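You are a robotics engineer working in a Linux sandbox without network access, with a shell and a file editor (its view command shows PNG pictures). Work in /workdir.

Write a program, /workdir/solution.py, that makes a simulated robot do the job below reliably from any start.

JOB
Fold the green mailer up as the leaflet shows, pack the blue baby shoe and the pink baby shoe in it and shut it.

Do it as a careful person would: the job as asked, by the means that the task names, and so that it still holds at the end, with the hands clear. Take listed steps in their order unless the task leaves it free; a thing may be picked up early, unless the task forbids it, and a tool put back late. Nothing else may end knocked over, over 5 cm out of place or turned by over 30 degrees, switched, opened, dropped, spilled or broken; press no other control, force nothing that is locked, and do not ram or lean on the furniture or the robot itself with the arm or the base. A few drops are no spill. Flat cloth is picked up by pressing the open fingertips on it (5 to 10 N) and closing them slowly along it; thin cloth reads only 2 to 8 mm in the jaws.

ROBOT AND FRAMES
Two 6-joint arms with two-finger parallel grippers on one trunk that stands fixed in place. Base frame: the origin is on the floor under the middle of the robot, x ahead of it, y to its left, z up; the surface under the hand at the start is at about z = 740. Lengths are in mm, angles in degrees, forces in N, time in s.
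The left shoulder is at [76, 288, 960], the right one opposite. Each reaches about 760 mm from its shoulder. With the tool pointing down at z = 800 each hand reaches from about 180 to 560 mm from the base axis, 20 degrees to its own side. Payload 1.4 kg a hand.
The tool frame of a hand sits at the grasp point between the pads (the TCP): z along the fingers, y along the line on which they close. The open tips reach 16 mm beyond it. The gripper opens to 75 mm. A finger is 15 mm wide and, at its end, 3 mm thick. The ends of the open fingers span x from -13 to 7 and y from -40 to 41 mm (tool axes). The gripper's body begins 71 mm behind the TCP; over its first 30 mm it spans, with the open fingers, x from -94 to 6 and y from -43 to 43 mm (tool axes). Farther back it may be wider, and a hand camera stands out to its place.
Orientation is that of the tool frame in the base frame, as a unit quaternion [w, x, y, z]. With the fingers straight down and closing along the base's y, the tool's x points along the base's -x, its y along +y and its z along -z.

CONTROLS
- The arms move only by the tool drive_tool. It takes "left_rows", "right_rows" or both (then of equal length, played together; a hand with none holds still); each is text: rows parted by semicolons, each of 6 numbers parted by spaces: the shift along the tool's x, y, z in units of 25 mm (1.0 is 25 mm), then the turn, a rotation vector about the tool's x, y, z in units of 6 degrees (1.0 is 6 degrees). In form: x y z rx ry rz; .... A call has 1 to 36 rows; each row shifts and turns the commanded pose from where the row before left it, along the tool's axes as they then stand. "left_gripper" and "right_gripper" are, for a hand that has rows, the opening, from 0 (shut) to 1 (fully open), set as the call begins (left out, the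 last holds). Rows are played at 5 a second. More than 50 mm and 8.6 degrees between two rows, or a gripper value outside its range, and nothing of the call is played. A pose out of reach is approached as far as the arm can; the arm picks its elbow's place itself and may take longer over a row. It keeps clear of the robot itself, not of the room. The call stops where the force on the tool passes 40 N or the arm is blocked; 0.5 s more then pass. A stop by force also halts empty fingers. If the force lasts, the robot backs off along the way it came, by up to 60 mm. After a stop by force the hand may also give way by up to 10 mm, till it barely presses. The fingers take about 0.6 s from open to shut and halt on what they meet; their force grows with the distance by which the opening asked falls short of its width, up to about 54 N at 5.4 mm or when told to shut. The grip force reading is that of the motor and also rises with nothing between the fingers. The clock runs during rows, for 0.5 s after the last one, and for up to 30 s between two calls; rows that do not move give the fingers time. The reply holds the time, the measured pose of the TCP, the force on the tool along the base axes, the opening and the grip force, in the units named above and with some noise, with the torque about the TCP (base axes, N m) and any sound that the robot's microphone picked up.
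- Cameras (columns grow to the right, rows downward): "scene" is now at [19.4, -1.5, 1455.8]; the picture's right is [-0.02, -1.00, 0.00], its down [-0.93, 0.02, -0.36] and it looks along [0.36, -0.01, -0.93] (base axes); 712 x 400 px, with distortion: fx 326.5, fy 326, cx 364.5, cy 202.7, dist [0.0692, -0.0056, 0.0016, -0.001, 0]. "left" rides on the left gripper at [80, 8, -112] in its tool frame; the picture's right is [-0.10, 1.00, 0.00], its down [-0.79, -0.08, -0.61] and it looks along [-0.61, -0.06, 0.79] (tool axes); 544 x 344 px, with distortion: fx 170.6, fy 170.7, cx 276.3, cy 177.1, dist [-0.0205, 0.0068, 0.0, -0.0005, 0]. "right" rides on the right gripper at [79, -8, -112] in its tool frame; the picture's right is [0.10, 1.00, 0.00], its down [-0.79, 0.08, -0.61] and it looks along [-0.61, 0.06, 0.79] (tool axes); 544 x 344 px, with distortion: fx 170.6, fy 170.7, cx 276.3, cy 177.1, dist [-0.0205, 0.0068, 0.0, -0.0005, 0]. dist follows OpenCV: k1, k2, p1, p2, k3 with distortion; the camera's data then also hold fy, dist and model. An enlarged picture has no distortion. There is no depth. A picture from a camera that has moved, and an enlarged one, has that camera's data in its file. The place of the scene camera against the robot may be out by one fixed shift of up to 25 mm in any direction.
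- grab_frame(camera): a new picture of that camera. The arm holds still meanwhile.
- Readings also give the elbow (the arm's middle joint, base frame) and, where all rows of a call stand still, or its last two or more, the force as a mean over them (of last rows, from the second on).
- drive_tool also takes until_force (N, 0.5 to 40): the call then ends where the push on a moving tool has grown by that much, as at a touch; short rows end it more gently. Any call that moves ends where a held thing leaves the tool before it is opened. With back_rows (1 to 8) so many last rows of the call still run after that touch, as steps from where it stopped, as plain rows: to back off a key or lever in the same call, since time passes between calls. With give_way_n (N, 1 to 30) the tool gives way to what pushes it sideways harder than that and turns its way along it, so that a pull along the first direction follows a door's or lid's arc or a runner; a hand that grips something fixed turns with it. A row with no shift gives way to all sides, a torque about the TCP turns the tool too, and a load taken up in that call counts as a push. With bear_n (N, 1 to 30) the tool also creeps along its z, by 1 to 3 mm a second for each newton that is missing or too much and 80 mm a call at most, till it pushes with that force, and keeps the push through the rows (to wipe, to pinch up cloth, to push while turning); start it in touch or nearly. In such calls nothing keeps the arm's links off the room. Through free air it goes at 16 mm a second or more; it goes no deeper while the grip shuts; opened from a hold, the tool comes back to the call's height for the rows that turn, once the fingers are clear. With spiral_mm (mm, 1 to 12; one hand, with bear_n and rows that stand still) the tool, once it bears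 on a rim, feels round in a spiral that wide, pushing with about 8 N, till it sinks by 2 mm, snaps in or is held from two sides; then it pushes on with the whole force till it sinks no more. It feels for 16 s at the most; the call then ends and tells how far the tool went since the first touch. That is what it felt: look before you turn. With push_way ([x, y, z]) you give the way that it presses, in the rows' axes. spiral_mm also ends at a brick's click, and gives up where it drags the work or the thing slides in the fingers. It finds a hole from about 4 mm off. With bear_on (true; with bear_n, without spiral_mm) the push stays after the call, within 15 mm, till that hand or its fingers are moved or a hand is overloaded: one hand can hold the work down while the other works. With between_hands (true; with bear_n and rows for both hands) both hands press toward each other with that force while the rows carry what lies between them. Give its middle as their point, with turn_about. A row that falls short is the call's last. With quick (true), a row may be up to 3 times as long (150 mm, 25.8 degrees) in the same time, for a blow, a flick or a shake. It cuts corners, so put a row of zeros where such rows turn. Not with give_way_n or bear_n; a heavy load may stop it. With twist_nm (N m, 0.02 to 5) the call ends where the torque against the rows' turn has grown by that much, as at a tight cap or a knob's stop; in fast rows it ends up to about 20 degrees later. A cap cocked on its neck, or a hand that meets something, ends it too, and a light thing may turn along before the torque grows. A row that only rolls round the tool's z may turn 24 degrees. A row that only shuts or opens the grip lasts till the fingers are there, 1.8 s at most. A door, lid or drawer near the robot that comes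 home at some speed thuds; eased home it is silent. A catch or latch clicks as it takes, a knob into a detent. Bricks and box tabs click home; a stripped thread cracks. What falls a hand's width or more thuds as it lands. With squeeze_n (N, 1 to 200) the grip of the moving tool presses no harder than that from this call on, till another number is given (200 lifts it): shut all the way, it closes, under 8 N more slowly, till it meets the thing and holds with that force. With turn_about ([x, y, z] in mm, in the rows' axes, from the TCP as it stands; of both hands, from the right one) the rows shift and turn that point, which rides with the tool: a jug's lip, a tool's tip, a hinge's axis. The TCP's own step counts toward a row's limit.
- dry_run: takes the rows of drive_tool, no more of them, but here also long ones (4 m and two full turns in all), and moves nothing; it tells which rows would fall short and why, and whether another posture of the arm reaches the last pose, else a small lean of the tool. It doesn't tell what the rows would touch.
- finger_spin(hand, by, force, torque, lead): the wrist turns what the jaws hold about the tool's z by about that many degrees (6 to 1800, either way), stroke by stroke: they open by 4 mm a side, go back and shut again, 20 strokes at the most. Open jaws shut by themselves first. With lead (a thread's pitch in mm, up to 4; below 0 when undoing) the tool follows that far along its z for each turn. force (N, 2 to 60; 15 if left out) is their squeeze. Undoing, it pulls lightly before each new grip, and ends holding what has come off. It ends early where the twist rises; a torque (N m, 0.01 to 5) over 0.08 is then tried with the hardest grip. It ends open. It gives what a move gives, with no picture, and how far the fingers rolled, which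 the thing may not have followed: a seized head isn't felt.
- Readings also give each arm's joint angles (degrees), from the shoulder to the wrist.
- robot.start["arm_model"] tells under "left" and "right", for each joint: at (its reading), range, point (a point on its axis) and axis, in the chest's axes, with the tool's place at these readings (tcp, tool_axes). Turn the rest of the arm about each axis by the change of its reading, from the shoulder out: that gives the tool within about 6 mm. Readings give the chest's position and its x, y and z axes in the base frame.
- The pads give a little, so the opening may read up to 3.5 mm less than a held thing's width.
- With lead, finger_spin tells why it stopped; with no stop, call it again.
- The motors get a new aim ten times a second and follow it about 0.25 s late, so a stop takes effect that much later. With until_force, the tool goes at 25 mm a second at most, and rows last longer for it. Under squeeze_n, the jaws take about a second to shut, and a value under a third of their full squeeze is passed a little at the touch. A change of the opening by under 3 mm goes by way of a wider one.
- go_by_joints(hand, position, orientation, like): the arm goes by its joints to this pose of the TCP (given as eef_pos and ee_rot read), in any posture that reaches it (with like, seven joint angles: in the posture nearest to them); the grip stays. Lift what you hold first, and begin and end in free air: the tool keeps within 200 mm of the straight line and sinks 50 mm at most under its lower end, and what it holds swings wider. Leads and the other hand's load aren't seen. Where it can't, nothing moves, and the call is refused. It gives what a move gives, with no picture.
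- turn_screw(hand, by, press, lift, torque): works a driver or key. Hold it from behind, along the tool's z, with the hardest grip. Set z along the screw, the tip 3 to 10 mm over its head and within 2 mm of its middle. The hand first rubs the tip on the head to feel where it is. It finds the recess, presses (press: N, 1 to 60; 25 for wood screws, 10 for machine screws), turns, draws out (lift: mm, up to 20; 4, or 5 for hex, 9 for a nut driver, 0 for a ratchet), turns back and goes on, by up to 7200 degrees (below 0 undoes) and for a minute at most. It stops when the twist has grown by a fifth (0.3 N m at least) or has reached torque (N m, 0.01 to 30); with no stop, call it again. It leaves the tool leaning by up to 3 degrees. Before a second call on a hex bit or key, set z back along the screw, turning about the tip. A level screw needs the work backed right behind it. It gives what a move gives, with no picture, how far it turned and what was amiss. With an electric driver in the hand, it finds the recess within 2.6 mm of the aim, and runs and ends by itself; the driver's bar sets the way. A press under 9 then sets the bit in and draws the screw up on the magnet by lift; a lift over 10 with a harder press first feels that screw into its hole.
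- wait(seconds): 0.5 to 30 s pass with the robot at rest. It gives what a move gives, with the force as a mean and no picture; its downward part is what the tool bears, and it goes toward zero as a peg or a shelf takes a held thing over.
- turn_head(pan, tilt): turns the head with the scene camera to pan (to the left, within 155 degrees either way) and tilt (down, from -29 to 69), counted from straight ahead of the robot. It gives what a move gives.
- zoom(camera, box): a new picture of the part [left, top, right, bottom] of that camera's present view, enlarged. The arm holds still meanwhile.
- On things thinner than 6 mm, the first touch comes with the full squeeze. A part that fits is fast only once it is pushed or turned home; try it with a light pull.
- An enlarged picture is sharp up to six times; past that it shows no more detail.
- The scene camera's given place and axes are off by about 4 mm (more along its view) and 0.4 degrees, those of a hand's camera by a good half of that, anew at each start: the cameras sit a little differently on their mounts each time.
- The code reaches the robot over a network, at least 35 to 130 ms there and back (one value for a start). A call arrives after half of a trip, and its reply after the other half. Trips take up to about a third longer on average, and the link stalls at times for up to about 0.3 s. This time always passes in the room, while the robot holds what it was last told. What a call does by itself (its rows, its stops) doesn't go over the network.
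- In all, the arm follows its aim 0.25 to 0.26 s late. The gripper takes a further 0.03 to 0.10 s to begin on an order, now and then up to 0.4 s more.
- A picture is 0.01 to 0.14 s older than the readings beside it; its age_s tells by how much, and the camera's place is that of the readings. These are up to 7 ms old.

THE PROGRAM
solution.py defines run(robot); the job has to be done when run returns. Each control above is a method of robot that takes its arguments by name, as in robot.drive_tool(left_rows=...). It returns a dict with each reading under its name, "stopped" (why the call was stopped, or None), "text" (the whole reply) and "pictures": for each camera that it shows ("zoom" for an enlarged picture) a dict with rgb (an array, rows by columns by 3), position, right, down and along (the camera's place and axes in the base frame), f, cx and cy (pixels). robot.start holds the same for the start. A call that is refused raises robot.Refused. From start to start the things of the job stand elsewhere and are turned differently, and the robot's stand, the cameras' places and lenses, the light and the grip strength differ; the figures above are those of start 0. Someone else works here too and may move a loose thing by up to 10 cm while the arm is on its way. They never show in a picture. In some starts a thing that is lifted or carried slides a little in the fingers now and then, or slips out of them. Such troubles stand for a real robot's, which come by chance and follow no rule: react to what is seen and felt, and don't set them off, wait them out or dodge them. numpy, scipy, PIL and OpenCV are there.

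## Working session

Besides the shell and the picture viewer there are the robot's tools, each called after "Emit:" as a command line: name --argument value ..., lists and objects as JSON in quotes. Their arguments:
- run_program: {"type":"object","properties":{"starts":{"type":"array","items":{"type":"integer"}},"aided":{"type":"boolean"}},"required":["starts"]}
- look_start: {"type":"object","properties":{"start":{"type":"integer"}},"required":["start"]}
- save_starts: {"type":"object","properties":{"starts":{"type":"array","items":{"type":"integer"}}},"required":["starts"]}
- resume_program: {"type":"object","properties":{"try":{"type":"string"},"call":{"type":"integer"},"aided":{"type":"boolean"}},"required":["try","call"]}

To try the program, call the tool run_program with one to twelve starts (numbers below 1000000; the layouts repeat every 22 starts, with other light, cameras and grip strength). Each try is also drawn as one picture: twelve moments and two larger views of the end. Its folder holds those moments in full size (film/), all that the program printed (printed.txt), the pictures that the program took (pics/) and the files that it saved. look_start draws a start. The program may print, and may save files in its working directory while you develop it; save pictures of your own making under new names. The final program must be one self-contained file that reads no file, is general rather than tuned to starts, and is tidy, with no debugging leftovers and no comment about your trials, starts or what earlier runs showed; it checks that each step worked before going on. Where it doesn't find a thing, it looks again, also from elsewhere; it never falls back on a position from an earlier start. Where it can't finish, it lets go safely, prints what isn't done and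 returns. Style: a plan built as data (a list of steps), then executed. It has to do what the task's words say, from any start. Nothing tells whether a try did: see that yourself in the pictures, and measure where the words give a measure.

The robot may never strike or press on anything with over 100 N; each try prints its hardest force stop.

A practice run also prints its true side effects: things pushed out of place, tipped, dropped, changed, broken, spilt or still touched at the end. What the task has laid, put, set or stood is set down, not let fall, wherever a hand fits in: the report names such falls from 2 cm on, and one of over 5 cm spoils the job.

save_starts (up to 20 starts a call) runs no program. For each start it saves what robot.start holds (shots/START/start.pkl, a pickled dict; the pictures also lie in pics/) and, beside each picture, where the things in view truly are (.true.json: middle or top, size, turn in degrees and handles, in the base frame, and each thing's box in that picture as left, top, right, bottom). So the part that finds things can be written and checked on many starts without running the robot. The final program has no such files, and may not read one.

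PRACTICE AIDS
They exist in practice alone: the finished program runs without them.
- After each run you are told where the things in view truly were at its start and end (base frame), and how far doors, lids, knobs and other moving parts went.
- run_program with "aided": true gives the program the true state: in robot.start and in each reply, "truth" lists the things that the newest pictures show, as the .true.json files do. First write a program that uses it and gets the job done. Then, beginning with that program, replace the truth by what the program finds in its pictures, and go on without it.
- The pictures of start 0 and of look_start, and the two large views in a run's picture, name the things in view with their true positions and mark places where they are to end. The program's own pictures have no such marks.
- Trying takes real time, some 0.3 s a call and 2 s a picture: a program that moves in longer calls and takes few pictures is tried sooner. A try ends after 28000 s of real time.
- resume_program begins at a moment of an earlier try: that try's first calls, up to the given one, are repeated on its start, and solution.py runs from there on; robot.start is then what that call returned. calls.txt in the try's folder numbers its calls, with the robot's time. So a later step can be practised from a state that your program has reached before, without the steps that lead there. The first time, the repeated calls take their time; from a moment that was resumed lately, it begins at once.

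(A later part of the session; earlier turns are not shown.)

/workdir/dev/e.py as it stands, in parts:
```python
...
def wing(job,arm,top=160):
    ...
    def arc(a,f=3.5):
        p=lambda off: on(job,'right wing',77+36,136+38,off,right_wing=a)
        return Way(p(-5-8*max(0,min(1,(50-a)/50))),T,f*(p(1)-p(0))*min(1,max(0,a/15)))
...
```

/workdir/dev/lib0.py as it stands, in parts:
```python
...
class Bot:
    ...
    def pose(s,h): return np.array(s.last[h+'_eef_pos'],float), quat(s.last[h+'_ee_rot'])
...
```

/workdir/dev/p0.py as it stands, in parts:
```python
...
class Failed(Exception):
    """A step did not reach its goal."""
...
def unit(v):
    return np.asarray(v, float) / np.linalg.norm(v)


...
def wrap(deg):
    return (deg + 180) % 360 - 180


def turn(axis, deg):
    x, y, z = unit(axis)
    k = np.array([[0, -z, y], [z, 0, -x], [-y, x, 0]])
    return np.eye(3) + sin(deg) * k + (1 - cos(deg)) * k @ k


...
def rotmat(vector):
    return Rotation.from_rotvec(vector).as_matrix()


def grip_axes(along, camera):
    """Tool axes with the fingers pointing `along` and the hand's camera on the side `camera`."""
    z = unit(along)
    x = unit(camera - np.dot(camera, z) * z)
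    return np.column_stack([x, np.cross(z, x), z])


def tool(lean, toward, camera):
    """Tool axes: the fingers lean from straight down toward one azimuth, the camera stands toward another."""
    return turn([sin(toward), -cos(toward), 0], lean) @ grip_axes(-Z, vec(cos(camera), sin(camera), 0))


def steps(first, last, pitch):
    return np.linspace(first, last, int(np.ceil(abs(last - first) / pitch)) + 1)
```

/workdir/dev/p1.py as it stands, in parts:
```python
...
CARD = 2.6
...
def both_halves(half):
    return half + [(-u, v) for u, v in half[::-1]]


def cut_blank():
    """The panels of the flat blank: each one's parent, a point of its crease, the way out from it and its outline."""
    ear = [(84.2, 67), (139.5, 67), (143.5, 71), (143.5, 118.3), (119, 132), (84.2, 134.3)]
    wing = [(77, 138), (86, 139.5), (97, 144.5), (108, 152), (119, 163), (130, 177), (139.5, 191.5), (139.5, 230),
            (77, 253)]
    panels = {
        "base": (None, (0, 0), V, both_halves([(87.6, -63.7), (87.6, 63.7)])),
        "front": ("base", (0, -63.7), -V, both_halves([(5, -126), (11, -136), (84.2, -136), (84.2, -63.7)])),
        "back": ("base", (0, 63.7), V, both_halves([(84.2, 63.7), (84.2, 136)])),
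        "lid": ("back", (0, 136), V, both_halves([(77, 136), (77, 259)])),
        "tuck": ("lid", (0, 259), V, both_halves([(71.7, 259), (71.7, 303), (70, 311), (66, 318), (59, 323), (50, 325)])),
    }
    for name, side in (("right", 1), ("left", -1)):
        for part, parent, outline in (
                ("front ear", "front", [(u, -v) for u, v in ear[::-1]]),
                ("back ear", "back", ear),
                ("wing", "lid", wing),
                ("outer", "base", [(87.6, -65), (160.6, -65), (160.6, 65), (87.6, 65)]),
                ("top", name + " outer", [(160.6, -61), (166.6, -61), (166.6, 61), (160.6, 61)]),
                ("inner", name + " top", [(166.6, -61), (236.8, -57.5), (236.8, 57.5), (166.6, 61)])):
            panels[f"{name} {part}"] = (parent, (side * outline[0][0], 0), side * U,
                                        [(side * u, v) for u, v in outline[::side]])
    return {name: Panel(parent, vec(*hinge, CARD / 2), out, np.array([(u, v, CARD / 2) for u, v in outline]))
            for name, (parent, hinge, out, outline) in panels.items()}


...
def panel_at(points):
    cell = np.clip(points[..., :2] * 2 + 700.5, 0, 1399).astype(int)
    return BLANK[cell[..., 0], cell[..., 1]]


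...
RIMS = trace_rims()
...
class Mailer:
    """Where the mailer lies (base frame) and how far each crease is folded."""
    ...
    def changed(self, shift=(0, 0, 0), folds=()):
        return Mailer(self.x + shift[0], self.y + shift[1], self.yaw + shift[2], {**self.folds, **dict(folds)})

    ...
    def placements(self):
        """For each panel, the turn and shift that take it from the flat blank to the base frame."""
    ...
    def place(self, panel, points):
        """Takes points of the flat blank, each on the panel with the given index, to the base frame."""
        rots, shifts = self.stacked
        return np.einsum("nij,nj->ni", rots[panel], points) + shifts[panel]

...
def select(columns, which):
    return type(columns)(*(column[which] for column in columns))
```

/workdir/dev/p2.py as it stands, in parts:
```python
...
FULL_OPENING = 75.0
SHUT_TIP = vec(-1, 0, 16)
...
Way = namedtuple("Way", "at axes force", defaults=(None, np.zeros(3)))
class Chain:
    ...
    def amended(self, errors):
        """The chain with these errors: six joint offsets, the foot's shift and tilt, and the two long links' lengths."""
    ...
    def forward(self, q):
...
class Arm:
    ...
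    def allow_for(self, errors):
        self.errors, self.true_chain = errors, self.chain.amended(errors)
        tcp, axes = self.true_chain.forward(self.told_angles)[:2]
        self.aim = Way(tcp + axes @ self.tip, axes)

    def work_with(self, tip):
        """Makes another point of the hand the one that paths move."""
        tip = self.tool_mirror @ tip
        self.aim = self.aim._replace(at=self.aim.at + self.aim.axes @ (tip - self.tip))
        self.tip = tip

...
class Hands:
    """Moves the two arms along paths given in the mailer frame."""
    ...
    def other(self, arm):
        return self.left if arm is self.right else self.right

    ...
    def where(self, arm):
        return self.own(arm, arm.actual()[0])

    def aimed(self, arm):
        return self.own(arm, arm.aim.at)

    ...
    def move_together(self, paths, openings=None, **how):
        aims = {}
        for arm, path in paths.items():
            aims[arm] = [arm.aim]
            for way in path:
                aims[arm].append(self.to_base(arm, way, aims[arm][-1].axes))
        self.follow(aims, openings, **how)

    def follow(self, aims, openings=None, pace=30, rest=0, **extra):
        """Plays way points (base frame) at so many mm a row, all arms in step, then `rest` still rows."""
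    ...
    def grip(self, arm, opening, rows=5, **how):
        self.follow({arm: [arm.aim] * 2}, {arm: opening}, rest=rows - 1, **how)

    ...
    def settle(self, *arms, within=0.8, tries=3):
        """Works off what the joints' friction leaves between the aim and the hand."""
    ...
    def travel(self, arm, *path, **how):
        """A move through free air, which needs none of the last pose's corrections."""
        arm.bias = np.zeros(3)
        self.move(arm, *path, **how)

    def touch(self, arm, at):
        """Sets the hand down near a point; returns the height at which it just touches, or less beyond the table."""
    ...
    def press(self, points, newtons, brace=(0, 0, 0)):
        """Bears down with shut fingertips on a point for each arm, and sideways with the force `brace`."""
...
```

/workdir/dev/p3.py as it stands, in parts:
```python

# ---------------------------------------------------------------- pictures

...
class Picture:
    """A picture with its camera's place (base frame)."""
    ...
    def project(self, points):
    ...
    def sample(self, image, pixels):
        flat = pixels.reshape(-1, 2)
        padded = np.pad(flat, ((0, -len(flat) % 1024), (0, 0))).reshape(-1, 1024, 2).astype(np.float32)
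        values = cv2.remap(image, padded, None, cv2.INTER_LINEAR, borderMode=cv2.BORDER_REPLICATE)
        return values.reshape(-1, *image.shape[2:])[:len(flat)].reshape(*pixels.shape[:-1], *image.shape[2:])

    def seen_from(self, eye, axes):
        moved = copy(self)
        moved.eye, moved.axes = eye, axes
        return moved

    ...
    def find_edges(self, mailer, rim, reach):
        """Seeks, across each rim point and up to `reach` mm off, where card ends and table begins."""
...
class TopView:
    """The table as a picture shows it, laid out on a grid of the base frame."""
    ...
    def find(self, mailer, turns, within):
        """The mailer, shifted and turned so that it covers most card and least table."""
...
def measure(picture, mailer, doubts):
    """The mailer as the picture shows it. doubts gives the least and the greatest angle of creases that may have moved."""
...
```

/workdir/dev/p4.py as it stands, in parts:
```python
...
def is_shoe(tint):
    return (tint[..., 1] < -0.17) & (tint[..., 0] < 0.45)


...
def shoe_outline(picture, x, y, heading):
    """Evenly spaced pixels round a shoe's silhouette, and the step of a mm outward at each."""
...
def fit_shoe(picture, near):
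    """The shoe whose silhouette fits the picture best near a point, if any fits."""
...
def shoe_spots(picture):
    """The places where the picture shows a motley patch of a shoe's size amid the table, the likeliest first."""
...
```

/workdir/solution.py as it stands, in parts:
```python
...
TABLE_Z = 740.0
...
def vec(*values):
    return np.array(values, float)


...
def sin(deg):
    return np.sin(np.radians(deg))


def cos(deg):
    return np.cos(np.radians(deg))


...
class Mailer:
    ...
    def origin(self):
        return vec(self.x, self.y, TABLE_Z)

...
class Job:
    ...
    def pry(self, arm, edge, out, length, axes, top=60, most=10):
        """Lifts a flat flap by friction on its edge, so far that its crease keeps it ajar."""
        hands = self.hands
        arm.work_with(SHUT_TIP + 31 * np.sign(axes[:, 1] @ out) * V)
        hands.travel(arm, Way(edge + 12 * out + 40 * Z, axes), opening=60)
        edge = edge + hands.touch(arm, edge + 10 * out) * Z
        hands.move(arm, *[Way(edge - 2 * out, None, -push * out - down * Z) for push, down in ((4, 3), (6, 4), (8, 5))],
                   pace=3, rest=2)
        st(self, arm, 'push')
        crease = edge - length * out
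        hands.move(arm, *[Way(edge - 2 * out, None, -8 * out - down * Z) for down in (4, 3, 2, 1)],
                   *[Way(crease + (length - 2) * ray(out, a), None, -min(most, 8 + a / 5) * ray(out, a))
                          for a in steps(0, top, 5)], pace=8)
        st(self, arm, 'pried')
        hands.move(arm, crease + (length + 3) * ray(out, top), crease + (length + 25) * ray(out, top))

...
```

```bash
cd /workdir/dev; cp p5.py p5_old.py
cat > p5.py <<'E'


# ---------------------------------------------------------------- looking

ARM_DOUBTS = vec(1.5, 1.5, 1.5, 3, 3, 3, 20, 20, 5, 1, 1, 4, 4, 3, 3, 3, 0.3, 0.3, 0.3)
Sighting = namedtuple("Sighting", "picture angles edges")


def from_hand(arm, picture, angles, errors):
    """A hand camera's picture, with the camera where it truly stood if the arm has these errors."""
    read_at, read_axes = arm.chain.forward(angles)[:2]
    at, axes = arm.chain.amended(errors).forward(angles)[:2]
    return picture.seen_from(at + axes @ (read_axes.T @ (picture.eye - read_at) + errors[13:16]),
                             axes @ rotmat(np.radians(errors[16:])) @ read_axes.T @ picture.axes)


def blank_edges(picture, blank):
    """The edges of the flat blank in a picture whose camera's place is only roughly known."""
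    def scenes(values):
        tilt = rotmat(np.radians(values[3:]))
        return [(picture.seen_from(rough.origin + tilt @ (picture.eye - rough.origin) + values[:3], tilt @ picture.axes), rough)]

    rough = TopView(picture).find(blank, range(-10, 11, 2), 90)
    [(placed, _)] = scenes(fit(scenes, vec(30, 30, 30, 6, 6, 6), (25, 12, 6, 4)))
    edges = placed.find_edges(rough, rough.outline(placed.eye), 4)
    return select(edges, np.abs(placed.misses(rough, edges)) < 2.5)


def arm_errors(arm, sightings, blank):
    """The errors of an arm that best explain how its camera saw the blank, and each sighting's misfit in mm."""
    def misses(scaled):
        return [from_hand(arm, picture, angles, scaled * ARM_DOUBTS).misses(blank, edges)
                for picture, angles, edges in sightings]

    scaled = least_squares(lambda scaled: np.r_[np.concatenate(misses(scaled)) / 4, scaled], 0 * ARM_DOUBTS, ftol=1e-3).x
    return scaled * ARM_DOUBTS, [np.sqrt(np.mean(found ** 2)) for found in misses(scaled)]


class Eyes:
    """Takes the pictures. Places count as the scene camera sees them, once its height is set right."""

    def __init__(self, robot):
        self.robot = robot
        self.lift = 0.0
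        self.wide = self.wood = None

    def from_head(self, shot):
        picture = Picture(shot, self.wood)
        return picture.seen_from(picture.eye + self.lift * Z, picture.axes)

    def overview(self):
        self.wide = self.from_head(self.robot.grab_frame(camera="scene")["pictures"]["scene"])
        self.wood = self.wide.wood
        return self.wide

    def close_up(self, points, margin):
        pixels = self.wide.project(np.vstack([points + margin * vec(x, y, 0) for x in (-1, 1) for y in (-1, 1)]))
        box = np.clip([pixels.min(0), pixels.max(0)], 0, self.wide.size).astype(int).ravel().tolist()
        return self.from_head(self.robot.zoom(camera="scene", box=box)["pictures"]["zoom"])

    def hand_shot(self, arm):
        return Picture(self.robot.zoom(camera=arm.name, box=[40, 0, 504, 293])["pictures"]["zoom"])

    def hand_view(self, arm):
        return from_hand(arm, self.hand_shot(arm), arm.angles, arm.errors)

    def mailer_view(self, mailer):
        return self.close_up(mailer.place(RIMS.panel, RIMS.at), 70)

    def find_blank(self):
        """Finds the flat blank anywhere on the table, and sets the camera's height by the blank's size."""
        def scenes(values):
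            return [(picture.seen_from(picture.eye + values[3] * Z, picture.axes), rough.changed(values[:3]))]

        rough = TopView(self.overview()).find(Mailer(450, 0, 0), range(-180, 180, 6), 400)
        picture = self.mailer_view(rough)
        values = fit(scenes, vec(20, 20, 6, 20), (25, 12, 6, 3))
        [(placed, blank)] = scenes(values)
        outline = blank.outline(placed.eye)
        if len(placed.find_edges(blank, outline, 3).at) < 0.45 * len(outline.at):
            raise Failed("the flat mailer is not in view")
        self.lift += values[3]
        return blank

    def find_shoes(self, picture):
        """The shoes on the table by colour: sought in a wide picture, then each looked at closely."""
        found = {}
        for spot in shoe_spots(picture):
            shoe = len(found) < 2 and fit_shoe(self.close_up(spot[None], 120), spot)
            if shoe:
                found.setdefault(shoe.colour, shoe)
        return found


# ---------------------------------------------------------------- room on the table

MIDDLE = 65 * V  # the point of the blank that it takes least room to turn about
HOME = vec(395, 0)  # where both arms reach the mailer best
# Outlines in the mailer frame: where the hands come down to a shoe's height, and where they go at all.
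LOW_ZONE = np.array(both_halves([(150, -190), (340, -70), (340, 90), (300, 260), (90, 335)]), float)
HIGH_ZONE = np.array([(400, -100), (400, 130), (290, 190), (150, 245), (75, 325)], float)


def along_outline(corners, pitch=12):
    return np.vstack([np.linspace(a, b, int(np.linalg.norm(b - a) / pitch) + 2) for a, b in zip(corners, corners[1:])])


def pose_of(mailer):
    return vec(*(mailer.origin + mailer.axes @ MIDDLE)[:2], mailer.yaw)


def blank_at(pose):
    return Mailer(*(pose[:2] - (turn(Z, pose[2]) @ MIDDLE)[:2]), pose[2])


def shoe_axis(shoe):
    return shoe.at + np.outer([-33, 0, 33], turn(Z, shoe.heading) @ U)


class Room:
    """The table's edges and the things on it that have to stay where they are."""

    def __init__(self, picture, blank, shoes):
        top = TopView(picture)
        own = np.zeros(picture.rgb.shape[:2], np.float32)
        for shoe in shoes:
            pixels, out = shoe_outline(picture, *shoe.at[:2], shoe.heading)
            cv2.fillPoly(own, [(pixels + 16 * out).astype(np.int32)], 1)
        on_blank = ndimage.binary_dilation(panel_at((top.POINTS - blank.origin) @ blank.axes) >= 0, iterations=4)
        self.front = top.XS[(top.table[:, np.abs(top.YS + 50) < 380].mean(1) > 0.2).argmax()] - top.CELL / 2
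        self.left = top.YS[top.table[(top.XS > self.front) & (top.XS < 650)].mean(0) > 0.3].max()
        taken = ~top.table & ~on_blank & (picture.sample(own, picture.project(top.POINTS)) == 0)
        taken &= (top.XS[:, None] > self.front + 16) & (top.YS < self.left - 16)
        self.gaps = self.gaps_to(ndimage.binary_opening(taken, iterations=2))

    @staticmethod
    def gaps_to(taken):
        return (ndimage.distance_transform_edt(~taken) - ndimage.distance_transform_edt(taken)) * TopView.CELL

    @staticmethod
    def cells(points):
        cells = np.round((points[..., :2] - TopView.POINTS[0, 0, :2]) / TopView.CELL).astype(int)
        return tuple(np.moveaxis(np.clip(cells, 0, np.subtract(TopView.POINTS.shape[:2], 1)), -1, 0))

    def gap(self, points):
        return self.gaps[self.cells(points)].min()

    def work_place(self, home):
        """The place near home with room for the hands, where the front flap's edge isn't just at the table's edge."""
        def cost(place):
            gap = self.gap(place.origin[:2] + along_outline(HIGH_ZONE) @ place.axes[:2, :2].T)
            return np.hypot(place.x - home[0], (place.y - home[1]) / 2) + 4 * max(0, 20 - gap)

        places = [Mailer(home[0] + dx, home[1] + dy, -90) for dx in range(-40, 21, 5) for dy in range(-20, 71, 10)]
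        return min((place for place in places if not 122 < place.x - self.front < 160), key=cost)

    @staticmethod
    def swept(route):
        """The points that the blank's rim passes on a route."""
        rim = RIMS.at[RIMS.crease < 0][::3] - MIDDLE
        poses = np.vstack([np.linspace(a, b, int(np.abs((b - a) / (20, 20, 5)).max()) + 2) for a, b in zip(route, route[1:])])
        return np.vstack([rim[:, :2] @ turn(Z, pose[2])[:2, :2].T + pose[:2] for pose in poses])

    def route(self, blank, goal, shoes):
        """Poses that take the blank to a spot, turn it there and take it on to its goal, touching nothing."""
        def cost(route):
            points = self.swept(route)
            crossed = sum(cdist(points, shoe_axis(shoe)[:, :2]).min() < 40 for shoe in shoes)
            length = np.linalg.norm(np.diff(route, axis=0)[:, :2], axis=1).sum()
            return length + 120 * crossed + 30 * max(0, 20 - self.gap(points)) + 3 * max(0, self.front + 110 - route[1, 0])

        first, last = pose_of(blank), pose_of(goal)
        first[2] = last[2] - wrap(last[2] - first[2])
        spots = [first[:2], last[:2]] + [(x, y) for x in range(360, 500, 20) for y in range(-80, 160, 20)]
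        return min((np.array([first, (*spot, first[2]), (*spot, last[2]), last]) for spot in spots), key=cost)

    def needed(self, route):
        """For each cell, how far it is from the room that the blank's route and the folding hands need."""
        goal, taken = blank_at(route[-1]), np.zeros(self.gaps.shape, np.uint8)
        cv2.fillPoly(taken, [np.column_stack(self.cells(goal.origin[:2] + LOW_ZONE @ goal.axes[:2, :2].T)[::-1])], 1)
        taken[self.cells(self.swept(route))] = 1
        return self.gaps_to(ndimage.binary_fill_holes(ndimage.binary_closing(taken, iterations=4)))

    def free_spot(self, needed, shoe, others, foot):
        """The nearest spot where a shoe, pointing ahead or back, is out of the way and in easy reach of an arm's foot."""
        spots = TopView.POINTS[::2, ::2].reshape(-1, 3)
        ends = spots[:, None] + np.outer([-33, 0, 33], U)
        room = np.min([needed[self.cells(ends)].min(1) - 30, self.gaps[self.cells(ends)].min(1) - 65,
                       spots[:, 0] - self.front - 65, self.left - spots[:, 1] - 35,
                       130 - np.abs(np.linalg.norm((spots - foot)[:, :2], axis=1) - 310),
                       *(np.linalg.norm(spots - other.at, axis=1) - 130 for other in others)], 0)
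        best = np.argmin(np.linalg.norm(spots - shoe.at, axis=1) + 8 * np.maximum(12 - room, 0))
        if room[best] < -10:
            raise Failed(f"there is no room to put the {shoe.colour} shoe aside")
        return spots[best]
E
cat > p6.py <<'E'


# ---------------------------------------------------------------- the work
# Paths are given as for the right hand; the left hand does them mirrored.

def ray(out, deg):
    return cos(deg) * out + sin(deg) * Z


def leaning(outward, toward_robot):
    """Tool axes of a hand that leans to its own side and toward the robot, its jaws closing along u."""
    return turn(V, outward) @ turn(U, toward_robot) @ tool(0, 180, -90)


def forking(toward_robot):
    """Tool axes of a hand that leans toward the robot, its jaws closing in the plane in which the lid swings."""
    return turn(U, toward_robot) @ turn(V, 21) @ tool(0, 90, 0)


def finger(axes, opening, side):
    """The tip of the open finger that stands on a given side."""
    return SHUT_TIP + (opening / 2 + 1) * np.sign(axes[:, 1] @ side) * V


def on_panel(panel, u, v, off, folds):
    """The point that lies `off` before the inner face of a panel at its point u, v."""
    rot, shift = Mailer(0, 0, 0, folds).placements[panel]
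    return rot @ vec(u, v, CARD / 2 + off) + shift - TABLE_Z * Z


BESIDE = Way(vec(230, -20, 125), tool(35, 180, -90))
BLANK_VIEWS = [Way(vec(*at), axes) for at, axes in (
    ((120, 0, 150), tool(0, 0, -90)), ((150, -20, 130), tool(35, 180, -90)), ((140, -30, 130), tool(58, 165, -100)),
    ((50, 70, 150), tool(22, 110, -90)), ((90, -10, 140), leaning(10, 33)), ((60, 0, 170), tool(15, 150, -150)),
    ((120, -80, 170), tool(6, -90, -50)), ((120, 0, 150), tool(10, 90, 0)), ((90, -10, 180), forking(40)))]

Pin = namedtuple("Pin", "at axes newtons brace above")
ON_FAR_SIDE = Pin((-110, 0, 0), tool(40, 180, -90), 24, (-2, 0, 0), 60)
ON_LID = Pin((0, 185, 0), tool(38, 125, -80), 24, (-2, 0, 0), 90)
ON_BASE_REAR = Pin((-45, 50, 0), tool(45, 190, -60), 24, (0, -4, 0), 70)
ON_BASE = Pin((50, -20, 0), tool(38, 160, -20), 20, (0, 0, 0), 60)
ON_NEAR_SIDE = Pin((148, 0, 0), tool(32, 180, -90), 26, (0, 0, 0), 60)
IN_BOX = Pin((14, -12, 0), leaning(15, 22), 18, (0, 0, 0), 115)

Flap = namedtuple("Flap", "edge out length axes top")
INNER_EDGE = Flap(vec(236.8, 0, 0), U, 73, tool(7, 180, -90), 60)
WING_EDGE = Flap(vec(139.5, 203, 0), U, 62.5, turn(V, 7) @ turn(Z, -8) @ tool(22, 90, -90), 50)
FRONT_EDGE = Flap(vec(60, -136, 0), -V, 72.3, tool(7, 90, 0), 70)

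SHOE_GRIP_HEIGHT = 18
SLOTS = [Way(vec(0, 27, CARD), turn(U, 10) @ tool(0, 0, 0)), Way(vec(0, -24, CARD), turn(U, -6) @ tool(0, 0, 0))]


class Job:
    """What the robot knows, and the things that it can do."""

    def __init__(self, robot):
        self.robot = robot
        self.hands, self.eyes = Hands(robot), Eyes(robot)
        self.holds = {}  # how each hand holds the mailer, if it does
        self.shoes, self.packed = {}, {}
        self.room = self.route = None

    @property
    def mailer(self):
        return self.hands.frame

    def look(self, doubts=()):
        self.hands.frame = measure(self.eyes.mailer_view(self.mailer), self.mailer, dict(doubts))

    # ------------------------------------------------------------ coming and going

    def park(self, *arms):
        aims = {}
        for arm in arms or self.hands.both:
            arm.work_with(SHUT_TIP)
            arm.bias = np.zeros(3)
            high = Way(vec(*arm.aim.at[:2], max(arm.aim.at[2], TABLE_Z + 160)), arm.aim.axes)
            aims[arm] = [arm.aim, high, Way(vec(260, -440 * arm.side, TABLE_Z + 230), tool(0, 0, 180))]
        self.hands.follow(aims, pace=40)

    def withdraw(self, arm):
        """Lets go, and takes the hand back along its fingers to wait beside the mailer."""
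        hands = self.hands
        hold = self.holds.pop(arm, None)
        if arm.aim.force.any():
            hands.move(arm, hands.aimed(arm) + 2 * Z)
        if hold == (Job.clamp,) or arm.squeezing:
            hands.grip(arm, 30, squeeze_n=200)
        arm.work_with(SHUT_TIP)
        at = hands.aimed(arm)
        back = hands.own(arm, arm.aim.at - arm.aim.axes[:, 2]) - at
        if np.linalg.norm(at - BESIDE.at) > 1:
            hands.travel(arm, *[at + min((115 - at[2]) / back[2], 200) * back] * bool(at[2] < 115), BESIDE)

    def take_hold(self, arm, hold):
        if self.holds.get(arm) != hold:
            self.withdraw(arm)
            if hold:
                self.holds[arm] = hold
                hold[0](self, arm, *hold[1:])

    def pin(self, arm, pin):
        """Pins the card to the table with the shut fingertips, braced against a push that is to come."""
        at = vec(*pin.at)
        self.hands.travel(arm, Way(at + pin.above * Z, pin.axes), at + 16 * Z, opening=0)
        self.hands.press({arm: at + CARD * Z}, pin.newtons, vec(*pin.brace))

    def clamp(self, arm):
        """Takes the finished side wall between the fingers."""
        hands, at = self.hands, vec(84.6, -12, 47)
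        hands.travel(arm, Way(vec(170, -60, 130), leaning(0, 45)), at + vec(0, -45, 55), opening=34)
        hands.settle(arm, within=1.5, tries=2)
        hands.move(arm, at, pace=15, rest=1)
        hands.settle(arm, within=1.5, tries=2)
        hands.grip(arm, 0, 7, squeeze_n=15)
        hands.move(arm, Way(at, None, -8 * Z), rest=1)

    def back_up(self, arm):
        """Lays the shut fingers behind the back wall, so that the box cannot slide away from the robot."""
        def behind(gap, u=-12):
            return on_panel("back", u, 88, -8.3 - gap, self.mailer.folds)

        axes = turn(Z, 3) @ turn(U, self.mailer.folds["back"] - 90) @ tool(62, 180, -90)
        self.hands.travel(arm, Way(vec(190, 0, 130), axes), behind(25, 110) + 30 * Z, behind(15), opening=0)
        self.hands.settle(arm, within=1.5, tries=2)
        self.hands.move(arm, behind(0), pace=5, rest=1)

    # ------------------------------------------------------------ getting ready

    def survey(self, _):
        self.robot.turn_head(pan=0, tilt=60)
        self.park()
        self.hands.frame = self.eyes.find_blank()

    def calibrate(self, arm):
        """Learns where the hand truly is from how its camera sees the blank."""
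        blank, self.hands.frame = self.mailer, Mailer(*HOME, -90)
        sightings, errors = [], arm.errors
        for view in BLANK_VIEWS:
            self.hands.travel(arm, view, opening=FULL_OPENING, pace=40, rest=2)
            shot = self.eyes.hand_shot(arm)
            edges = blank_edges(from_hand(arm, shot, arm.angles, errors), blank)
            if len(edges.at) > 100:
                more = sightings + [Sighting(shot, arm.angles, edges)]
                better, misfits = arm_errors(arm, more, blank)
                if max(misfits) < 3.5:
                    sightings, errors = more, better
        self.park(arm)
        self.hands.frame = self.eyes.find_blank()
        if len(sightings) < 5 or np.linalg.norm(self.mailer.origin - blank.origin) > 4:
            raise Failed(f"the {arm.name} camera's pictures of the blank do not agree")
        arm.allow_for(errors)

    def plan_room(self, _):
        picture = self.eyes.overview()
        self.shoes = self.eyes.find_shoes(picture)
        for colour in {"blue", "pink"} - set(self.shoes):
            self.seek_shoe(colour)
        self.room = Room(picture, self.mailer, self.shoes.values())
        goal = self.room.work_place(HOME + (self.hands.left.errors + self.hands.right.errors)[6:8] / 2)
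        self.route = self.room.route(self.mailer, goal, self.shoes.values())

    def clear_way(self, _):
        """Sets aside each shoe that is in the way or too far off to be taken straight from above."""
        needed = self.room.needed(self.route)
        for colour, shoe in list(self.shoes.items()):
            arm = self.nearer_arm(shoe)
            if needed[self.room.cells(shoe_axis(shoe))].min() < 28 or self.grasp(arm, shoe, leans=(0,)) is None:
                shoe = self.pick_up(arm, colour)
                others = [other for other in self.shoes.values() if other is not shoe]
                spot = self.room.free_spot(needed, shoe, others, arm.true_chain.points[0])
                self.set_aside(arm, shoe, spot)

    def slide_blank(self, _):
        """Slides the blank along its route, stroke by stroke, under the fingertips of both hands."""
        for goal, within in zip(self.route[1:], (25, 25, 7)):
            for _ in range(8):
                way = goal - pose_of(self.mailer)
                way[2] = wrap(way[2])
                if np.linalg.norm(way * (1, 1, 4)) < within:
                    break
                self.stroke(pose_of(self.mailer) + way / np.ceil(np.abs(way / (130, 130, 50)).max()))
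            else:
                raise Failed("the blank does not follow the fingers")

    def stroke(self, goal):
        hands, start = self.hands, pose_of(self.mailer)
        blanks = [blank_at(pose) for pose in np.linspace(start, goal, 7)]
        grid = np.mgrid[-230:231:10, -130:321:10, 0:1].reshape(3, -1).T
        grid = grid[(panel_at(grid) >= 0) & (cdist(grid, RIMS.at[RIMS.crease < 0]).min(1) > 22)]
        tracks = np.array([blank.origin + grid @ blank.axes.T + CARD * Z for blank in blanks])
        hands.frame, paths = Mailer(*HOME, -90), {}
        for arm in sorted(hands.both, key=lambda arm: arm.side * (start + goal)[1], reverse=True):
            off = np.linalg.norm(tracks - vec(HOME[0] - 20, -80 * arm.side, TABLE_Z), axis=2).max(0)
            best = off.argmin()
            paths[arm] = [hands.own(arm, at) for at in tracks[:, best]]
            tracks = tracks[:, ((tracks[:, [best], 1] - tracks[:, :, 1]) * arm.side).max(0) < -130]
        try:
            axes = tool(28, 180, -90)
            hands.move_together({arm: [Way(path[0] + vec(50, 0, 90), axes), path[0] + 14 * Z] for arm, path in paths.items()},
                                dict.fromkeys(paths, 0))
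            hands.press({arm: path[0] for arm, path in paths.items()}, 10)
            hands.move_together({arm: [Way(vec(*at[:2], hands.aimed(arm)[2]), None, arm.aim.force * Z + 3.5 * unit(at - before))
                                       for at, before in zip(path, [2 * path[0] - path[1]] + path)]
                                 for arm, path in paths.items()}, pace=12, rest=1)
            hands.move_together({arm: [path[-1] + 5 * Z, path[-1] + vec(30, 0, 60), BESIDE] for arm, path in paths.items()})
        finally:
            hands.frame = blanks[-1]
        self.look()

    # ------------------------------------------------------------ folding the box

    def pry(self, arm, flap):
        """Lifts a flat flap by friction on its edge, so far that its crease keeps it ajar."""
        hands, (edge, out, length, axes, top) = self.hands, flap
        arm.work_with(finger(axes, 60, out))
        hands.travel(arm, Way(edge + 30 * out + 90 * Z, axes), edge + 12 * out + 30 * Z, opening=60)
        edge = edge + hands.touch(arm, edge + 10 * out) * Z
        crease = edge - length * out
        hands.move(arm, *[Way(edge - 2 * out, None, -push * out - down * Z) for push, down in ((4, 3), (6, 4), (8, 5))],
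                   pace=3, rest=2)
        hands.move(arm, *[Way(edge - 2 * out, None, -8 * out - down * Z) for down in (4, 3, 2, 1)],
                   *[Way(crease + (length - 2) * ray(out, a), None, -min(10, 8 + a / 5) * ray(out, a))
                     for a in steps(0, top, 5)], pace=8)
        hands.move(arm, crease + (length + 3) * ray(out, top), crease + (length + 25) * ray(out, top),
                   crease + (length + 25) * ray(out, top) + 40 * Z)

    def lift_back(self, arm):
        """Slips one finger under the wing and swings the lid and the back wall up."""
        def swing(angle):
            return Way(vec(114 - min(0.3 * angle, 6), 63.7, 0) + 146 * ray(V, angle), turn(-axes[:, 2], angle / 2) @ axes)

        hands, axes = self.hands, tool(62, 165, -105)
        arm.work_with(finger(axes, FULL_OPENING, -Z))
        hands.travel(arm, Way(vec(170, 150, 120), axes), vec(155, 210, 25), opening=FULL_OPENING)
        floor = hands.touch(arm, vec(152, 210, 2)) + 1
        hands.move(arm, vec(152, 210, floor), vec(114, 210, floor), pace=8, rest=1)
        hands.move(arm, *map(swing, steps(2, 95, 6)), pace=15, rest=1)
        hands.move(arm, *map(swing, steps(95, 45, 6)), swing(45).at - 70 * axes[:, 2], pace=15)

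    def bend(self, arm, swing, first, top, last, pace):
        """Bends a crease far past square and dwells there, since card springs back by two fifths."""
        self.hands.move(arm, *map(swing, steps(first, top, 7)), pace=pace, rest=1)
        self.hands.wait(10)
        self.hands.move(arm, *map(swing, steps(top, last, 7)), pace=pace)

    def fold_back(self, arm):
        def swing(angle):
            def ramp(angles, values):
                return np.interp(angle, angles, values)
            at = vec(ramp((80, 110), (100, 55)), 63.7, 0) + ramp((110, 145), (146, 90)) * ray(V, angle) + 7 * ray(V, angle - 90)
            return Way(at, tool(ramp((85, 130), (68, 35)), ramp((60, 90), (160, 178)), ramp((60, 90), (-110, -92))))

        first = min(self.mailer.folds["back"], 80) - 12
        self.hands.travel(arm, vec(200, 0, 150), Way(swing(first).at + 70 * U, swing(first).axes), opening=0)
        self.bend(arm, swing, first, 160, 80, pace=15)
        self.hands.move(arm, swing(80).at + 80 * U)

    def fold_front(self, arm):
        def swing(angle):
            low = max(0, 1 - angle / 60)
            at = vec(30, -63.7, 1.3 - 11 * low) + (58 + 12 * low) * ray(-V, angle) + 4 * ray(-V, angle - 90)
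            return Way(at, tool(np.interp(angle, (30, 120), (16, 3)), 90, 0), 3 * ray(-V, angle + 90) - 2 * low * ray(-V, angle))

        first = min(self.mailer.folds["front"], 75)
        start = swing(first)
        self.hands.travel(arm, vec(180, 0, 160), Way(vec(130, -150, 120), start.axes), start.at + vec(0, -25, 50),
                          start.at - 20 * V, opening=0)
        self.bend(arm, swing, first, 160, 75, pace=12)
        self.hands.move(arm, swing(75).at + 50 * Z, vec(160, -100, 130))

    def turn_ear(self, arm, way):
        """Swings an ear inward, pushing low down, where the wall that bears it does not give."""
        def swing(angle):
            along, behind = turn(Z, -way * angle) @ U, turn(Z, -way * angle) @ V * way
            return Way(vec(84.2, 65 * way, 16) + 46 * along + 5 * behind, tool(55, 174, -96), -np.clip(angle / 15, 0, 1) * behind)

        start = swing(-34)
        self.hands.travel(arm, Way(vec(185, start.at[1], 75), start.axes), start.at + vec(45, 0, 15), start, opening=0)
        self.hands.move(arm, *map(swing, steps(-34, 108, 10)), pace=12, rest=8)
        self.hands.move(arm, *map(swing, steps(108, 45, 12)), vec(185, 40 * way, 70), pace=12)

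    def fold_ears(self, arm):
        """Pushes both ears of one side far into the box with the two open fingers."""
        hands = self.hands
        hands.travel(arm, Way(vec(175, 3, 80), turn(U, 11) @ tool(18, 180, 0)), vec(145, 3, 45), opening=70)
        hands.move(arm, *[Way(vec(u, 3, 45), None, -2 * U) for u in (85, 50)], pace=12, rest=1)
        hands.wait(10)
        for u, opening in ((58, 54), (72, 38)):
            hands.move(arm, vec(u, 3, 45), opening=opening, pace=6)
        hands.move(arm, vec(115, 3, 45), vec(170, 0, 90), pace=10)

    def right_back(self, arm):
        def swing(angle):
            return vec(98, 63.7, 1.3) + 146 * ray(V, angle) + 14 * ray(V, angle - 90)

        first = min(self.mailer.folds["back"] - 10, 70)
        self.hands.travel(arm, vec(200, 0, 150), Way(swing(first) + 75 * U, tool(68, 160, -110)), opening=0)
        self.hands.move(arm, *map(swing, steps(first, 95, 6)), pace=15, rest=2)
        self.hands.move(arm, swing(80), swing(80) + 80 * U, vec(200, 0, 150), pace=20)

    def right_front(self, arm):
        def swing(angle):
            return vec(30, -63.7, 1.3) + 58 * ray(-V, angle) + 6 * ray(-V, angle - 90)

        first = min(self.mailer.folds["front"] - 10, 70)
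        self.hands.travel(arm, vec(180, 0, 160), Way(vec(130, -130, 130), tool(10, 90, 0)), swing(first) + vec(0, -15, 50),
                          swing(first) - 15 * V, opening=0)
        self.hands.move(arm, *map(swing, steps(first, 95, 6)), pace=8, rest=2)
        self.hands.move(arm, swing(70), swing(70) + 60 * Z, vec(180, -60, 130), pace=20)

    def roll_side(self, arm):
        """Raises a side wall, rolls its inner part over the ears between the jaws and presses it home."""
        def rise(angle):
            low = max(0, 1 - angle / 60)
            at = vec(87.6, 22, 1.3 - 11 * low) + (134 + 12 * low) * ray(U, angle) + 4 * ray(U, angle - 90)
            return Way(at, leaning(25 - angle / 9, 38), -2 * low * ray(U, angle))

        def over(angle, opening):
            axes = leaning(np.interp(angle, (180, 207), (16, 0)), 38)
            pushing = vec(85, 22, 74) + np.interp(angle, (100, 180, 230), (53, 58, 55)) * ray(U, angle)
            pushing += np.interp(angle, (180, 230), (4, 2)) * ray(U, angle - 90)
            return Way(pushing + opening / 2 * axes[:, 1] * np.sign(axes[0, 1]), axes)

        hands, helper = self.hands, self.hands.other(arm)
        hands.travel(arm, Way(vec(260, 22, 90), leaning(25, 38)), vec(255, 22, 25), opening=0)
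        floor = hands.touch(arm, vec(252, 22, 0)) + 2
        hands.move(arm, vec(252, 22, floor), vec(232, 22, floor), *map(rise, steps(8, 85, 7)), over(100, 0), pace=12, rest=1)
        for angle, opening in ((120, 36), (145, 75)):
            hands.move(arm, over(angle, opening), opening=opening, pace=8)
        hands.move(arm, *[over(angle, 75) for angle in steps(150, 180, 10)], pace=8, rest=1)
        if self.holds[helper][0] is Job.pin:
            self.withdraw(helper)
        hands.move(arm, *[over(angle, 75) for angle in steps(180, 205, 10)], pace=8, rest=1)
        for angle, opening in ((207, 60), (222, 45), (240, 38)):
            hands.grip(arm, opening, 3)
            hands.move(arm, over(angle, opening), pace=4, rest=1)
        hands.grip(arm, 0, 6, squeeze_n=200)
        hands.grip(arm, 0, 4, squeeze_n=3)
        self.seat(arm)

    def seat(self, arm):
        """Presses on the wall's ridge with the gripper's body until the tabs click."""
        hands = self.hands
        at, height, hands.heard = hands.where(arm), 22, ""
        while "click" not in hands.heard:
            if arm.force[2] > 33 or height < -12:
                raise Failed(f"the {arm.name} inner wall does not click home")
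            height -= 4 if arm.force[2] < 15 else 2
            hands.move(arm, vec(*at[:2], height), pace=4, rest=1)
        hands.move(arm, vec(*at[:2], 16), pace=4)
        hands.frame = self.mailer.changed(folds={f"{arm.name} {part}": 90 for part in (
            "outer", "top", "inner", "front ear", "back ear")})

    # ------------------------------------------------------------ the shoes

    def nearer_arm(self, shoe):
        return self.hands.left if shoe.at[1] > self.mailer.y else self.hands.right

    def seek_shoe(self, colour):
        """Looks for a shoe with the scene camera, then with each hand's camera over its half of the table."""
        self.park()
        shoe = self.eyes.find_shoes(self.eyes.overview()).get(colour)
        for arm, y in product(self.hands.both, (400, 250)):
            if shoe is None:
                self.hands.follow({arm: [arm.aim, Way(vec(330, -y * arm.side, TABLE_Z + 230), tool(0, 0, 180))]}, rest=2)
                shoe = self.shoe_under(arm, colour)
                self.park(arm)
        if shoe is None:
            raise Failed(f"the {colour} shoe is not in view")
        self.shoes[colour] = shoe

    def shoe_under(self, arm, colour, *guesses):
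        picture = self.eyes.hand_view(arm)
        found = (fit_shoe(picture, spot) for spot in (*guesses, *shoe_spots(picture)))
        return next((shoe for shoe in found if shoe and shoe.colour == colour), None)

    def grasp(self, arm, shoe, leans=(0, 10, 18, 26)):
        """The tool axes for a grip across a shoe, as upright as the arm's reach allows."""
        outward = unit((shoe.at - arm.true_chain.points[0]) * [1, 1, 0])
        for lean in leans:
            options = [turn(np.cross(outward, Z), lean) @ grip_axes(-Z, way * turn(Z, shoe.heading) @ U) for way in (1, -1)]
            margins = [min(arm.margin(shoe.at + 12 * outward + height * Z, axes) for height in (10, 110)) for axes in options]
            if max(margins) > 5:
                return options[np.argmax(margins)]
        return None

    def pick_up(self, arm, colour):
        hands, shoe = self.hands, self.shoes[colour]
        self.park(arm)
        for _ in range(4):
            axes = self.grasp(arm, shoe)
            if axes is None:
                raise Failed(f"the {colour} shoe is out of reach")
            hands.follow({arm: [arm.aim, Way(shoe.at + 110 * Z, axes)]}, {arm: FULL_OPENING}, rest=2)
            guess, shoe = shoe, self.shoe_under(arm, colour, shoe.at)
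            if shoe is None:
                self.seek_shoe(colour)
                raise Failed(f"the {colour} shoe was not where it had been")
            self.shoes[colour] = shoe
            if np.linalg.norm(shoe.at - guess.at) < 12 and abs(sin(shoe.heading - guess.heading)) < 0.12:
                break
        for height, pace in ((70, 20), (SHOE_GRIP_HEIGHT, 8)):
            hands.follow({arm: [arm.aim, Way(shoe.at + height * Z, axes)]}, pace=pace, rest=1)
            if arm.force[2] > 12:
                raise Failed(f"the fingers came down on the {colour} shoe")
            hands.settle(arm, within=1.5, tries=2)
        hands.grip(arm, 0, 8, squeeze_n=20)
        if arm.opening < 20:
            raise Failed(f"the fingers shut beside the {colour} shoe")
        arm.load = colour
        hands.follow({arm: [arm.aim, arm.aim._replace(at=arm.aim.at + 15 * Z)]}, pace=8)
        return shoe

    def set_down(self, arm, floor):
        """Lowers the shoe until the floor bears it, and opens the jaws a little."""
        hands = self.hands
        for height in (6, 1, -2, -5):
            hands.follow({arm: [arm.aim, Way(vec(*arm.aim.at[:2], floor + SHOE_GRIP_HEIGHT + height), arm.aim.axes)]},
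                         pace=6, rest=1)
            if arm.force[2] > 4:
                break
        arm.load = None
        hands.grip(arm, min(arm.opening + 9, FULL_OPENING), squeeze_n=200)
        hands.follow({arm: [arm.aim, Way(arm.aim.at - 95 * arm.aim.axes[:, 2], arm.aim.axes)]}, pace=12)

    def set_aside(self, arm, shoe, spot):
        swings = [wrap(heading - shoe.heading) for heading in (0, 180)]
        at = vec(*spot[:2], arm.aim.at[2])
        swing = max(swings, key=lambda swing: min(arm.margin(at, turn(Z, swing) @ arm.aim.axes), 20) - abs(swing) / 10)
        self.hands.follow({arm: [arm.aim, Way(at, turn(Z, swing) @ arm.aim.axes)]}, pace=15)
        self.set_down(arm, TABLE_Z)
        self.shoes[shoe.colour] = shoe._replace(at=spot, heading=shoe.heading + swing)
        self.park(arm)

    def pack(self, _, colour):
        hands, slot = self.hands, SLOTS[len(self.packed)]
        self.seek_shoe(colour)
        arm = self.nearer_arm(self.shoes[colour])
        self.pick_up(arm, colour)
        low, high = (SHOE_GRIP_HEIGHT + height for height in (15, 88))
        near = vec(175, slot.at[1], low)
        hands.travel(arm, Way((hands.aimed(arm) + near) / 2, tool(0, 0, -70)), Way(near, tool(0, 0, 0)), pace=15)
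        hands.move(arm, Way(near + (high - low) * Z, slot.axes), slot.at - high * slot.axes[:, 2], pace=15, rest=1)
        hands.settle(arm, within=1.5, tries=2)
        hands.move(arm, slot.at - (SHOE_GRIP_HEIGHT + 14) * slot.axes[:, 2], pace=8, rest=1)
        self.set_down(arm, TABLE_Z + CARD)
        hands.move(arm, vec(200, -10, 130))
        self.look()
        picture = self.eyes.mailer_view(self.mailer)
        along = self.mailer.origin + (slot.at + 40 * Z + np.outer(np.arange(-30, 31, 5), U)) @ self.mailer.axes.T
        if is_shoe(picture.sample(picture.tint, picture.project(along))).mean() < 0.4:
            raise Failed(f"the {colour} shoe does not show in the box")
        self.packed[colour] = slot

    # ------------------------------------------------------------ the lid

    def fold_wing(self, arm):
        def swing(angle, push=3.5):
            def point(off):
                return on_panel("right wing", 113, 174, off, {**self.mailer.folds, "right wing": angle})
            at = point(-5 - 8 * np.clip(1 - angle / 50, 0, 1))
            return Way(at, tool(65, 165, -15), push * np.clip(angle / 15, 0, 1) * (point(1) - point(0)))

        hands, start = self.hands, swing(-15)
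        hands.travel(arm, Way(vec(190, 0, 130), start.axes), start.at + vec(60, 8, 15), start, opening=0)
        hands.move(arm, *map(swing, steps(-15, 160, 10)), pace=10, rest=1)
        hands.wait(10)
        hands.move(arm, *[swing(angle, 0) for angle in steps(160, 75, 10)], pace=8)
        hands.move(arm, vec(150, 10, 125), vec(190, -20, 130))

    def fold_tuck(self, arm):
        """Takes the tuck between the fingers and rolls it forward; it has to stay springy to hold the lid."""
        def roll(angle, lean, depth=12):
            at = on_panel("tuck", 15, 259 + depth, 0, {**self.mailer.folds, "tuck": angle})
            return Way(at, forking(lean), 1.5 * min(1, angle / 30) * V)

        hands, start = self.hands, roll(0, 25, 30)
        hands.travel(arm, Way(vec(150, -20, 230), start.axes), start.at - 65 * start.axes[:, 2], opening=60)
        hands.settle(arm, within=2, tries=2)
        hands.move(arm, start, pace=12)
        hands.move(arm, roll(10, 30, 14), opening=26, pace=8)
        hands.grip(arm, 14)
        hands.move(arm, *[roll(angle, angle + 10) for angle in steps(20, 76, 8)], roll(91, 86), pace=8, rest=1)
        hands.grip(arm, 5)
        hands.wait(10)
        hands.grip(arm, FULL_OPENING)
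        away = roll(60, 65, 25)
        hands.move(arm, Way(away.at, away.axes), away.at + 70 * ray(-V, 35), vec(150, -50, 250))

    def shut_lid(self, arm):
        """Forks the corner of lid and tuck, swings it down, steers the tuck behind the front wall and presses the lid."""
        def point(panel, v, off, lid, tuck=0):
            back = self.mailer.folds["back"]
            return on_panel(panel, 0, v, off, {"back": back, "lid": lid + 90 - back, "tuck": tuck})

        def toward_hinge(lid):
            return 3 * (point("lid", 0, 0, lid) - point("lid", 1, 0, lid))

        def on_tuck(lid, tuck, lean, off=-2, push=1):
            return Way(point("tuck", 301, off, lid, tuck), forking(lean), push * toward_hinge(lid))

        def on_corner(lid, tuck):
            lean = lid + tuck / 2 - 90
            return Way(point("lid", 259, 0, lid) + 30 * ray(V, lean - 90), forking(lean), toward_hinge(lid))

        def move(path, backing, pace=5):
            hands.move_together({arm: path, helper: [Way(hands.aimed(helper), None, -backing * V)]}, pace=pace, rest=1)

        hands, helper, folds = self.hands, self.hands.other(arm), self.mailer.folds
        lid, tuck = folds["back"] + folds["lid"] - 90, folds["tuck"]
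        arm.work_with(finger(forking(30), 48, -V))
        hands.travel(arm, Way(vec(120, -40, 270), forking(35)), on_tuck(lid, tuck, 35, -25, 0), opening=48)
        hands.settle(arm, within=2, tries=2)
        move([on_tuck(lid, tuck, 35, push=0), on_tuck(lid + 3, tuck + 15, 35), on_tuck(lid + 8, 90, 35)], 0)
        move([on_tuck(20, 93, 27), on_tuck(32, 95, 19), on_tuck(45, 100, 9)], 2)
        arm.work_with(SHUT_TIP)
        move([on_corner(45, 104)], 2)
        hands.grip(arm, 43, 4)
        for lid, tuck in ((53, 116), (60, 116), (66, 112)):
            move([on_corner(lid, tuck)], 3)
        hands.grip(arm, 60, 4)
        arm.work_with(finger(forking(30), 60, V))
        for lid, lean in ((72, 14), (82, -2), (93, -12)):
            move([Way(point("lid", 217, -3, lid), forking(lean), -4 * Z)], 1, pace=4)
        hands.wait(10)
        hands.move(helper, hands.aimed(helper) + 20 * V)
        hands.move(arm, hands.aimed(arm) + 10 * Z, hands.aimed(arm) + 60 * Z, pace=10)
        hands.frame = self.mailer.changed(folds={"tuck": 90})
E
cat > p7.py <<'E'


# ---------------------------------------------------------------- the plan

# work: what one hand does; hold: how the other hand holds the mailer meanwhile; least: the angles that creases
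# have once the step is done; watch: the creases that may move in it, each with the span that it may move in.
Step = namedtuple("Step", "name hand work hold least watch", defaults=(None, {}, None))

WALLS = {"back": (20, 105), "front": (10, 105), "lid": (-10, 20), "left wing": (-10, 50)}
LID = {"lid": (-10, 20), "left wing": (-10, 110), "right wing": (-10, 110), "tuck": (-5, 80)}
NEAR_SIDE = (Job.pin, ON_NEAR_SIDE)


def ears(side):
    return {f"{side} front ear": (-20, 110), f"{side} back ear": (-20, 110)}


def edge_stage(crease, hand, flap, pin, least):
    return [Step(f"lift the edge of the {crease} flap", hand, (Job.pry, flap), (Job.pin, pin), {crease: least}, {crease: (0, 50)})]


def upright_steps(side, hold, least):
    return [Step("stand the back wall upright", "left", (Job.right_back,), NEAR_SIDE, {"back": least}, WALLS),
            Step("stand the front wall upright", side, (Job.right_front,), hold, {"front": least}, WALLS)]


def ear_stage(side):
    watch = {**WALLS, **ears(side)}
    return [*(Step(f"turn the {side} {wall} ear inward", side, (Job.turn_ear, way), NEAR_SIDE, {f"{side} {wall} ear": 40}, watch)
              for wall, way in (("front", -1), ("back", 1))),
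            *upright_steps(side, NEAR_SIDE, 76),
            Step(f"fold the {side} ears in", side, (Job.fold_ears,), NEAR_SIDE, dict.fromkeys(ears(side), 72), watch)]


def side_step(side, hold):
    return Step(f"fold the {side} wall over the ears until it clicks", side, (Job.roll_side,), hold,
                {f"{side} outer": 78, f"{side} top": 78}, {**WALLS, f"{side} outer": (0, 100)})


# Each stage is a list of steps. Steps that are done already are passed over; a stage that fails is begun again.
PLAN = [
    [Step("find the mailer", None, (Job.survey,))],
    [Step("learn the right arm's errors", "right", (Job.calibrate,))],
    [Step("learn the left arm's errors", "left", (Job.calibrate,))],
    [Step("find the shoes and a place to work", None, (Job.plan_room,)),
     Step("set aside the shoes that are in the way", None, (Job.clear_way,)),
     Step("slide the mailer to that place", None, (Job.slide_blank,))],
    edge_stage("right inner", "right", INNER_EDGE, ON_FAR_SIDE, 10),
    edge_stage("left inner", "left", INNER_EDGE, ON_FAR_SIDE, 10),
    edge_stage("left wing", "left", WING_EDGE, ON_LID, 9),
    edge_stage("front", "left", FRONT_EDGE, ON_BASE_REAR, 20),
    [Step("lift the back wall", "left", (Job.lift_back,), (Job.pin, ON_BASE), {"back": 25}, {**WALLS, "back": (0, 70)})],
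    [Step("fold the back wall up", "left", (Job.fold_back,), NEAR_SIDE, {"back": 70}, WALLS)],
    [Step("fold the front wall up", "left", (Job.fold_front,), NEAR_SIDE, {"front": 70}, WALLS)],
    ear_stage("right"),
    ear_stage("left"),
    [*upright_steps("left", NEAR_SIDE, 84), side_step("right", (Job.pin, IN_BOX))],
    [side_step("left", (Job.clamp,))],
    [Step("pack the blue shoe", None, (Job.pack, "blue"))],
    [Step("pack the pink shoe", None, (Job.pack, "pink"))],
    [Step("fold the left wing", "left", (Job.fold_wing,), (Job.clamp,), {"left wing": 75}, LID)],
    [Step("fold the right wing", "right", (Job.fold_wing,), (Job.clamp,), {"right wing": 75}, LID)],
    [Step("fold the tuck", "right", (Job.fold_tuck,), (Job.back_up,), {"tuck": 30}, LID)],
    [Step("shut the lid", "right", (Job.shut_lid,), (Job.back_up,), {"lid": 84}, {"lid": (0, 98)})],
]
ATTEMPTS = 4


def is_done(job, step):
    return all(job.mailer.folds[crease] >= least for crease, least in step.least.items())


def carry_out(job, step):
    arm = step.hand and getattr(job.hands, step.hand)
    if step.hold:
        job.take_hold(arm, None)
        job.take_hold(job.hands.other(arm), step.hold)
        job.look()
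    step.work[0](job, arm, *step.work[1:])
    if step.hold:
        job.withdraw(arm)
        job.look(step.watch)
    if not is_done(job, step):
        raise Failed("it measures " + ", ".join(f"{crease} {job.mailer.folds[crease]:.0f} degrees" for crease in step.least))


def run_stage(job, stage):
    for _ in range(ATTEMPTS):
        try:
            for step in stage:
                if not (step.least and is_done(job, step)):
                    carry_out(job, step)
            return True
        except Failed as trouble:
            print(f"Trouble in the step '{step.name}': {trouble}.")
            job.recover(step.watch)
    return False


def run(robot):
    job = Job(robot)
    for number, stage in enumerate(PLAN):
        if not run_stage(job, stage):
            print("Not done: " + "; ".join(later[-1].name for later in PLAN[number:]) + ".")
            break
    job.finish()
E
```

```text
(no output)
```

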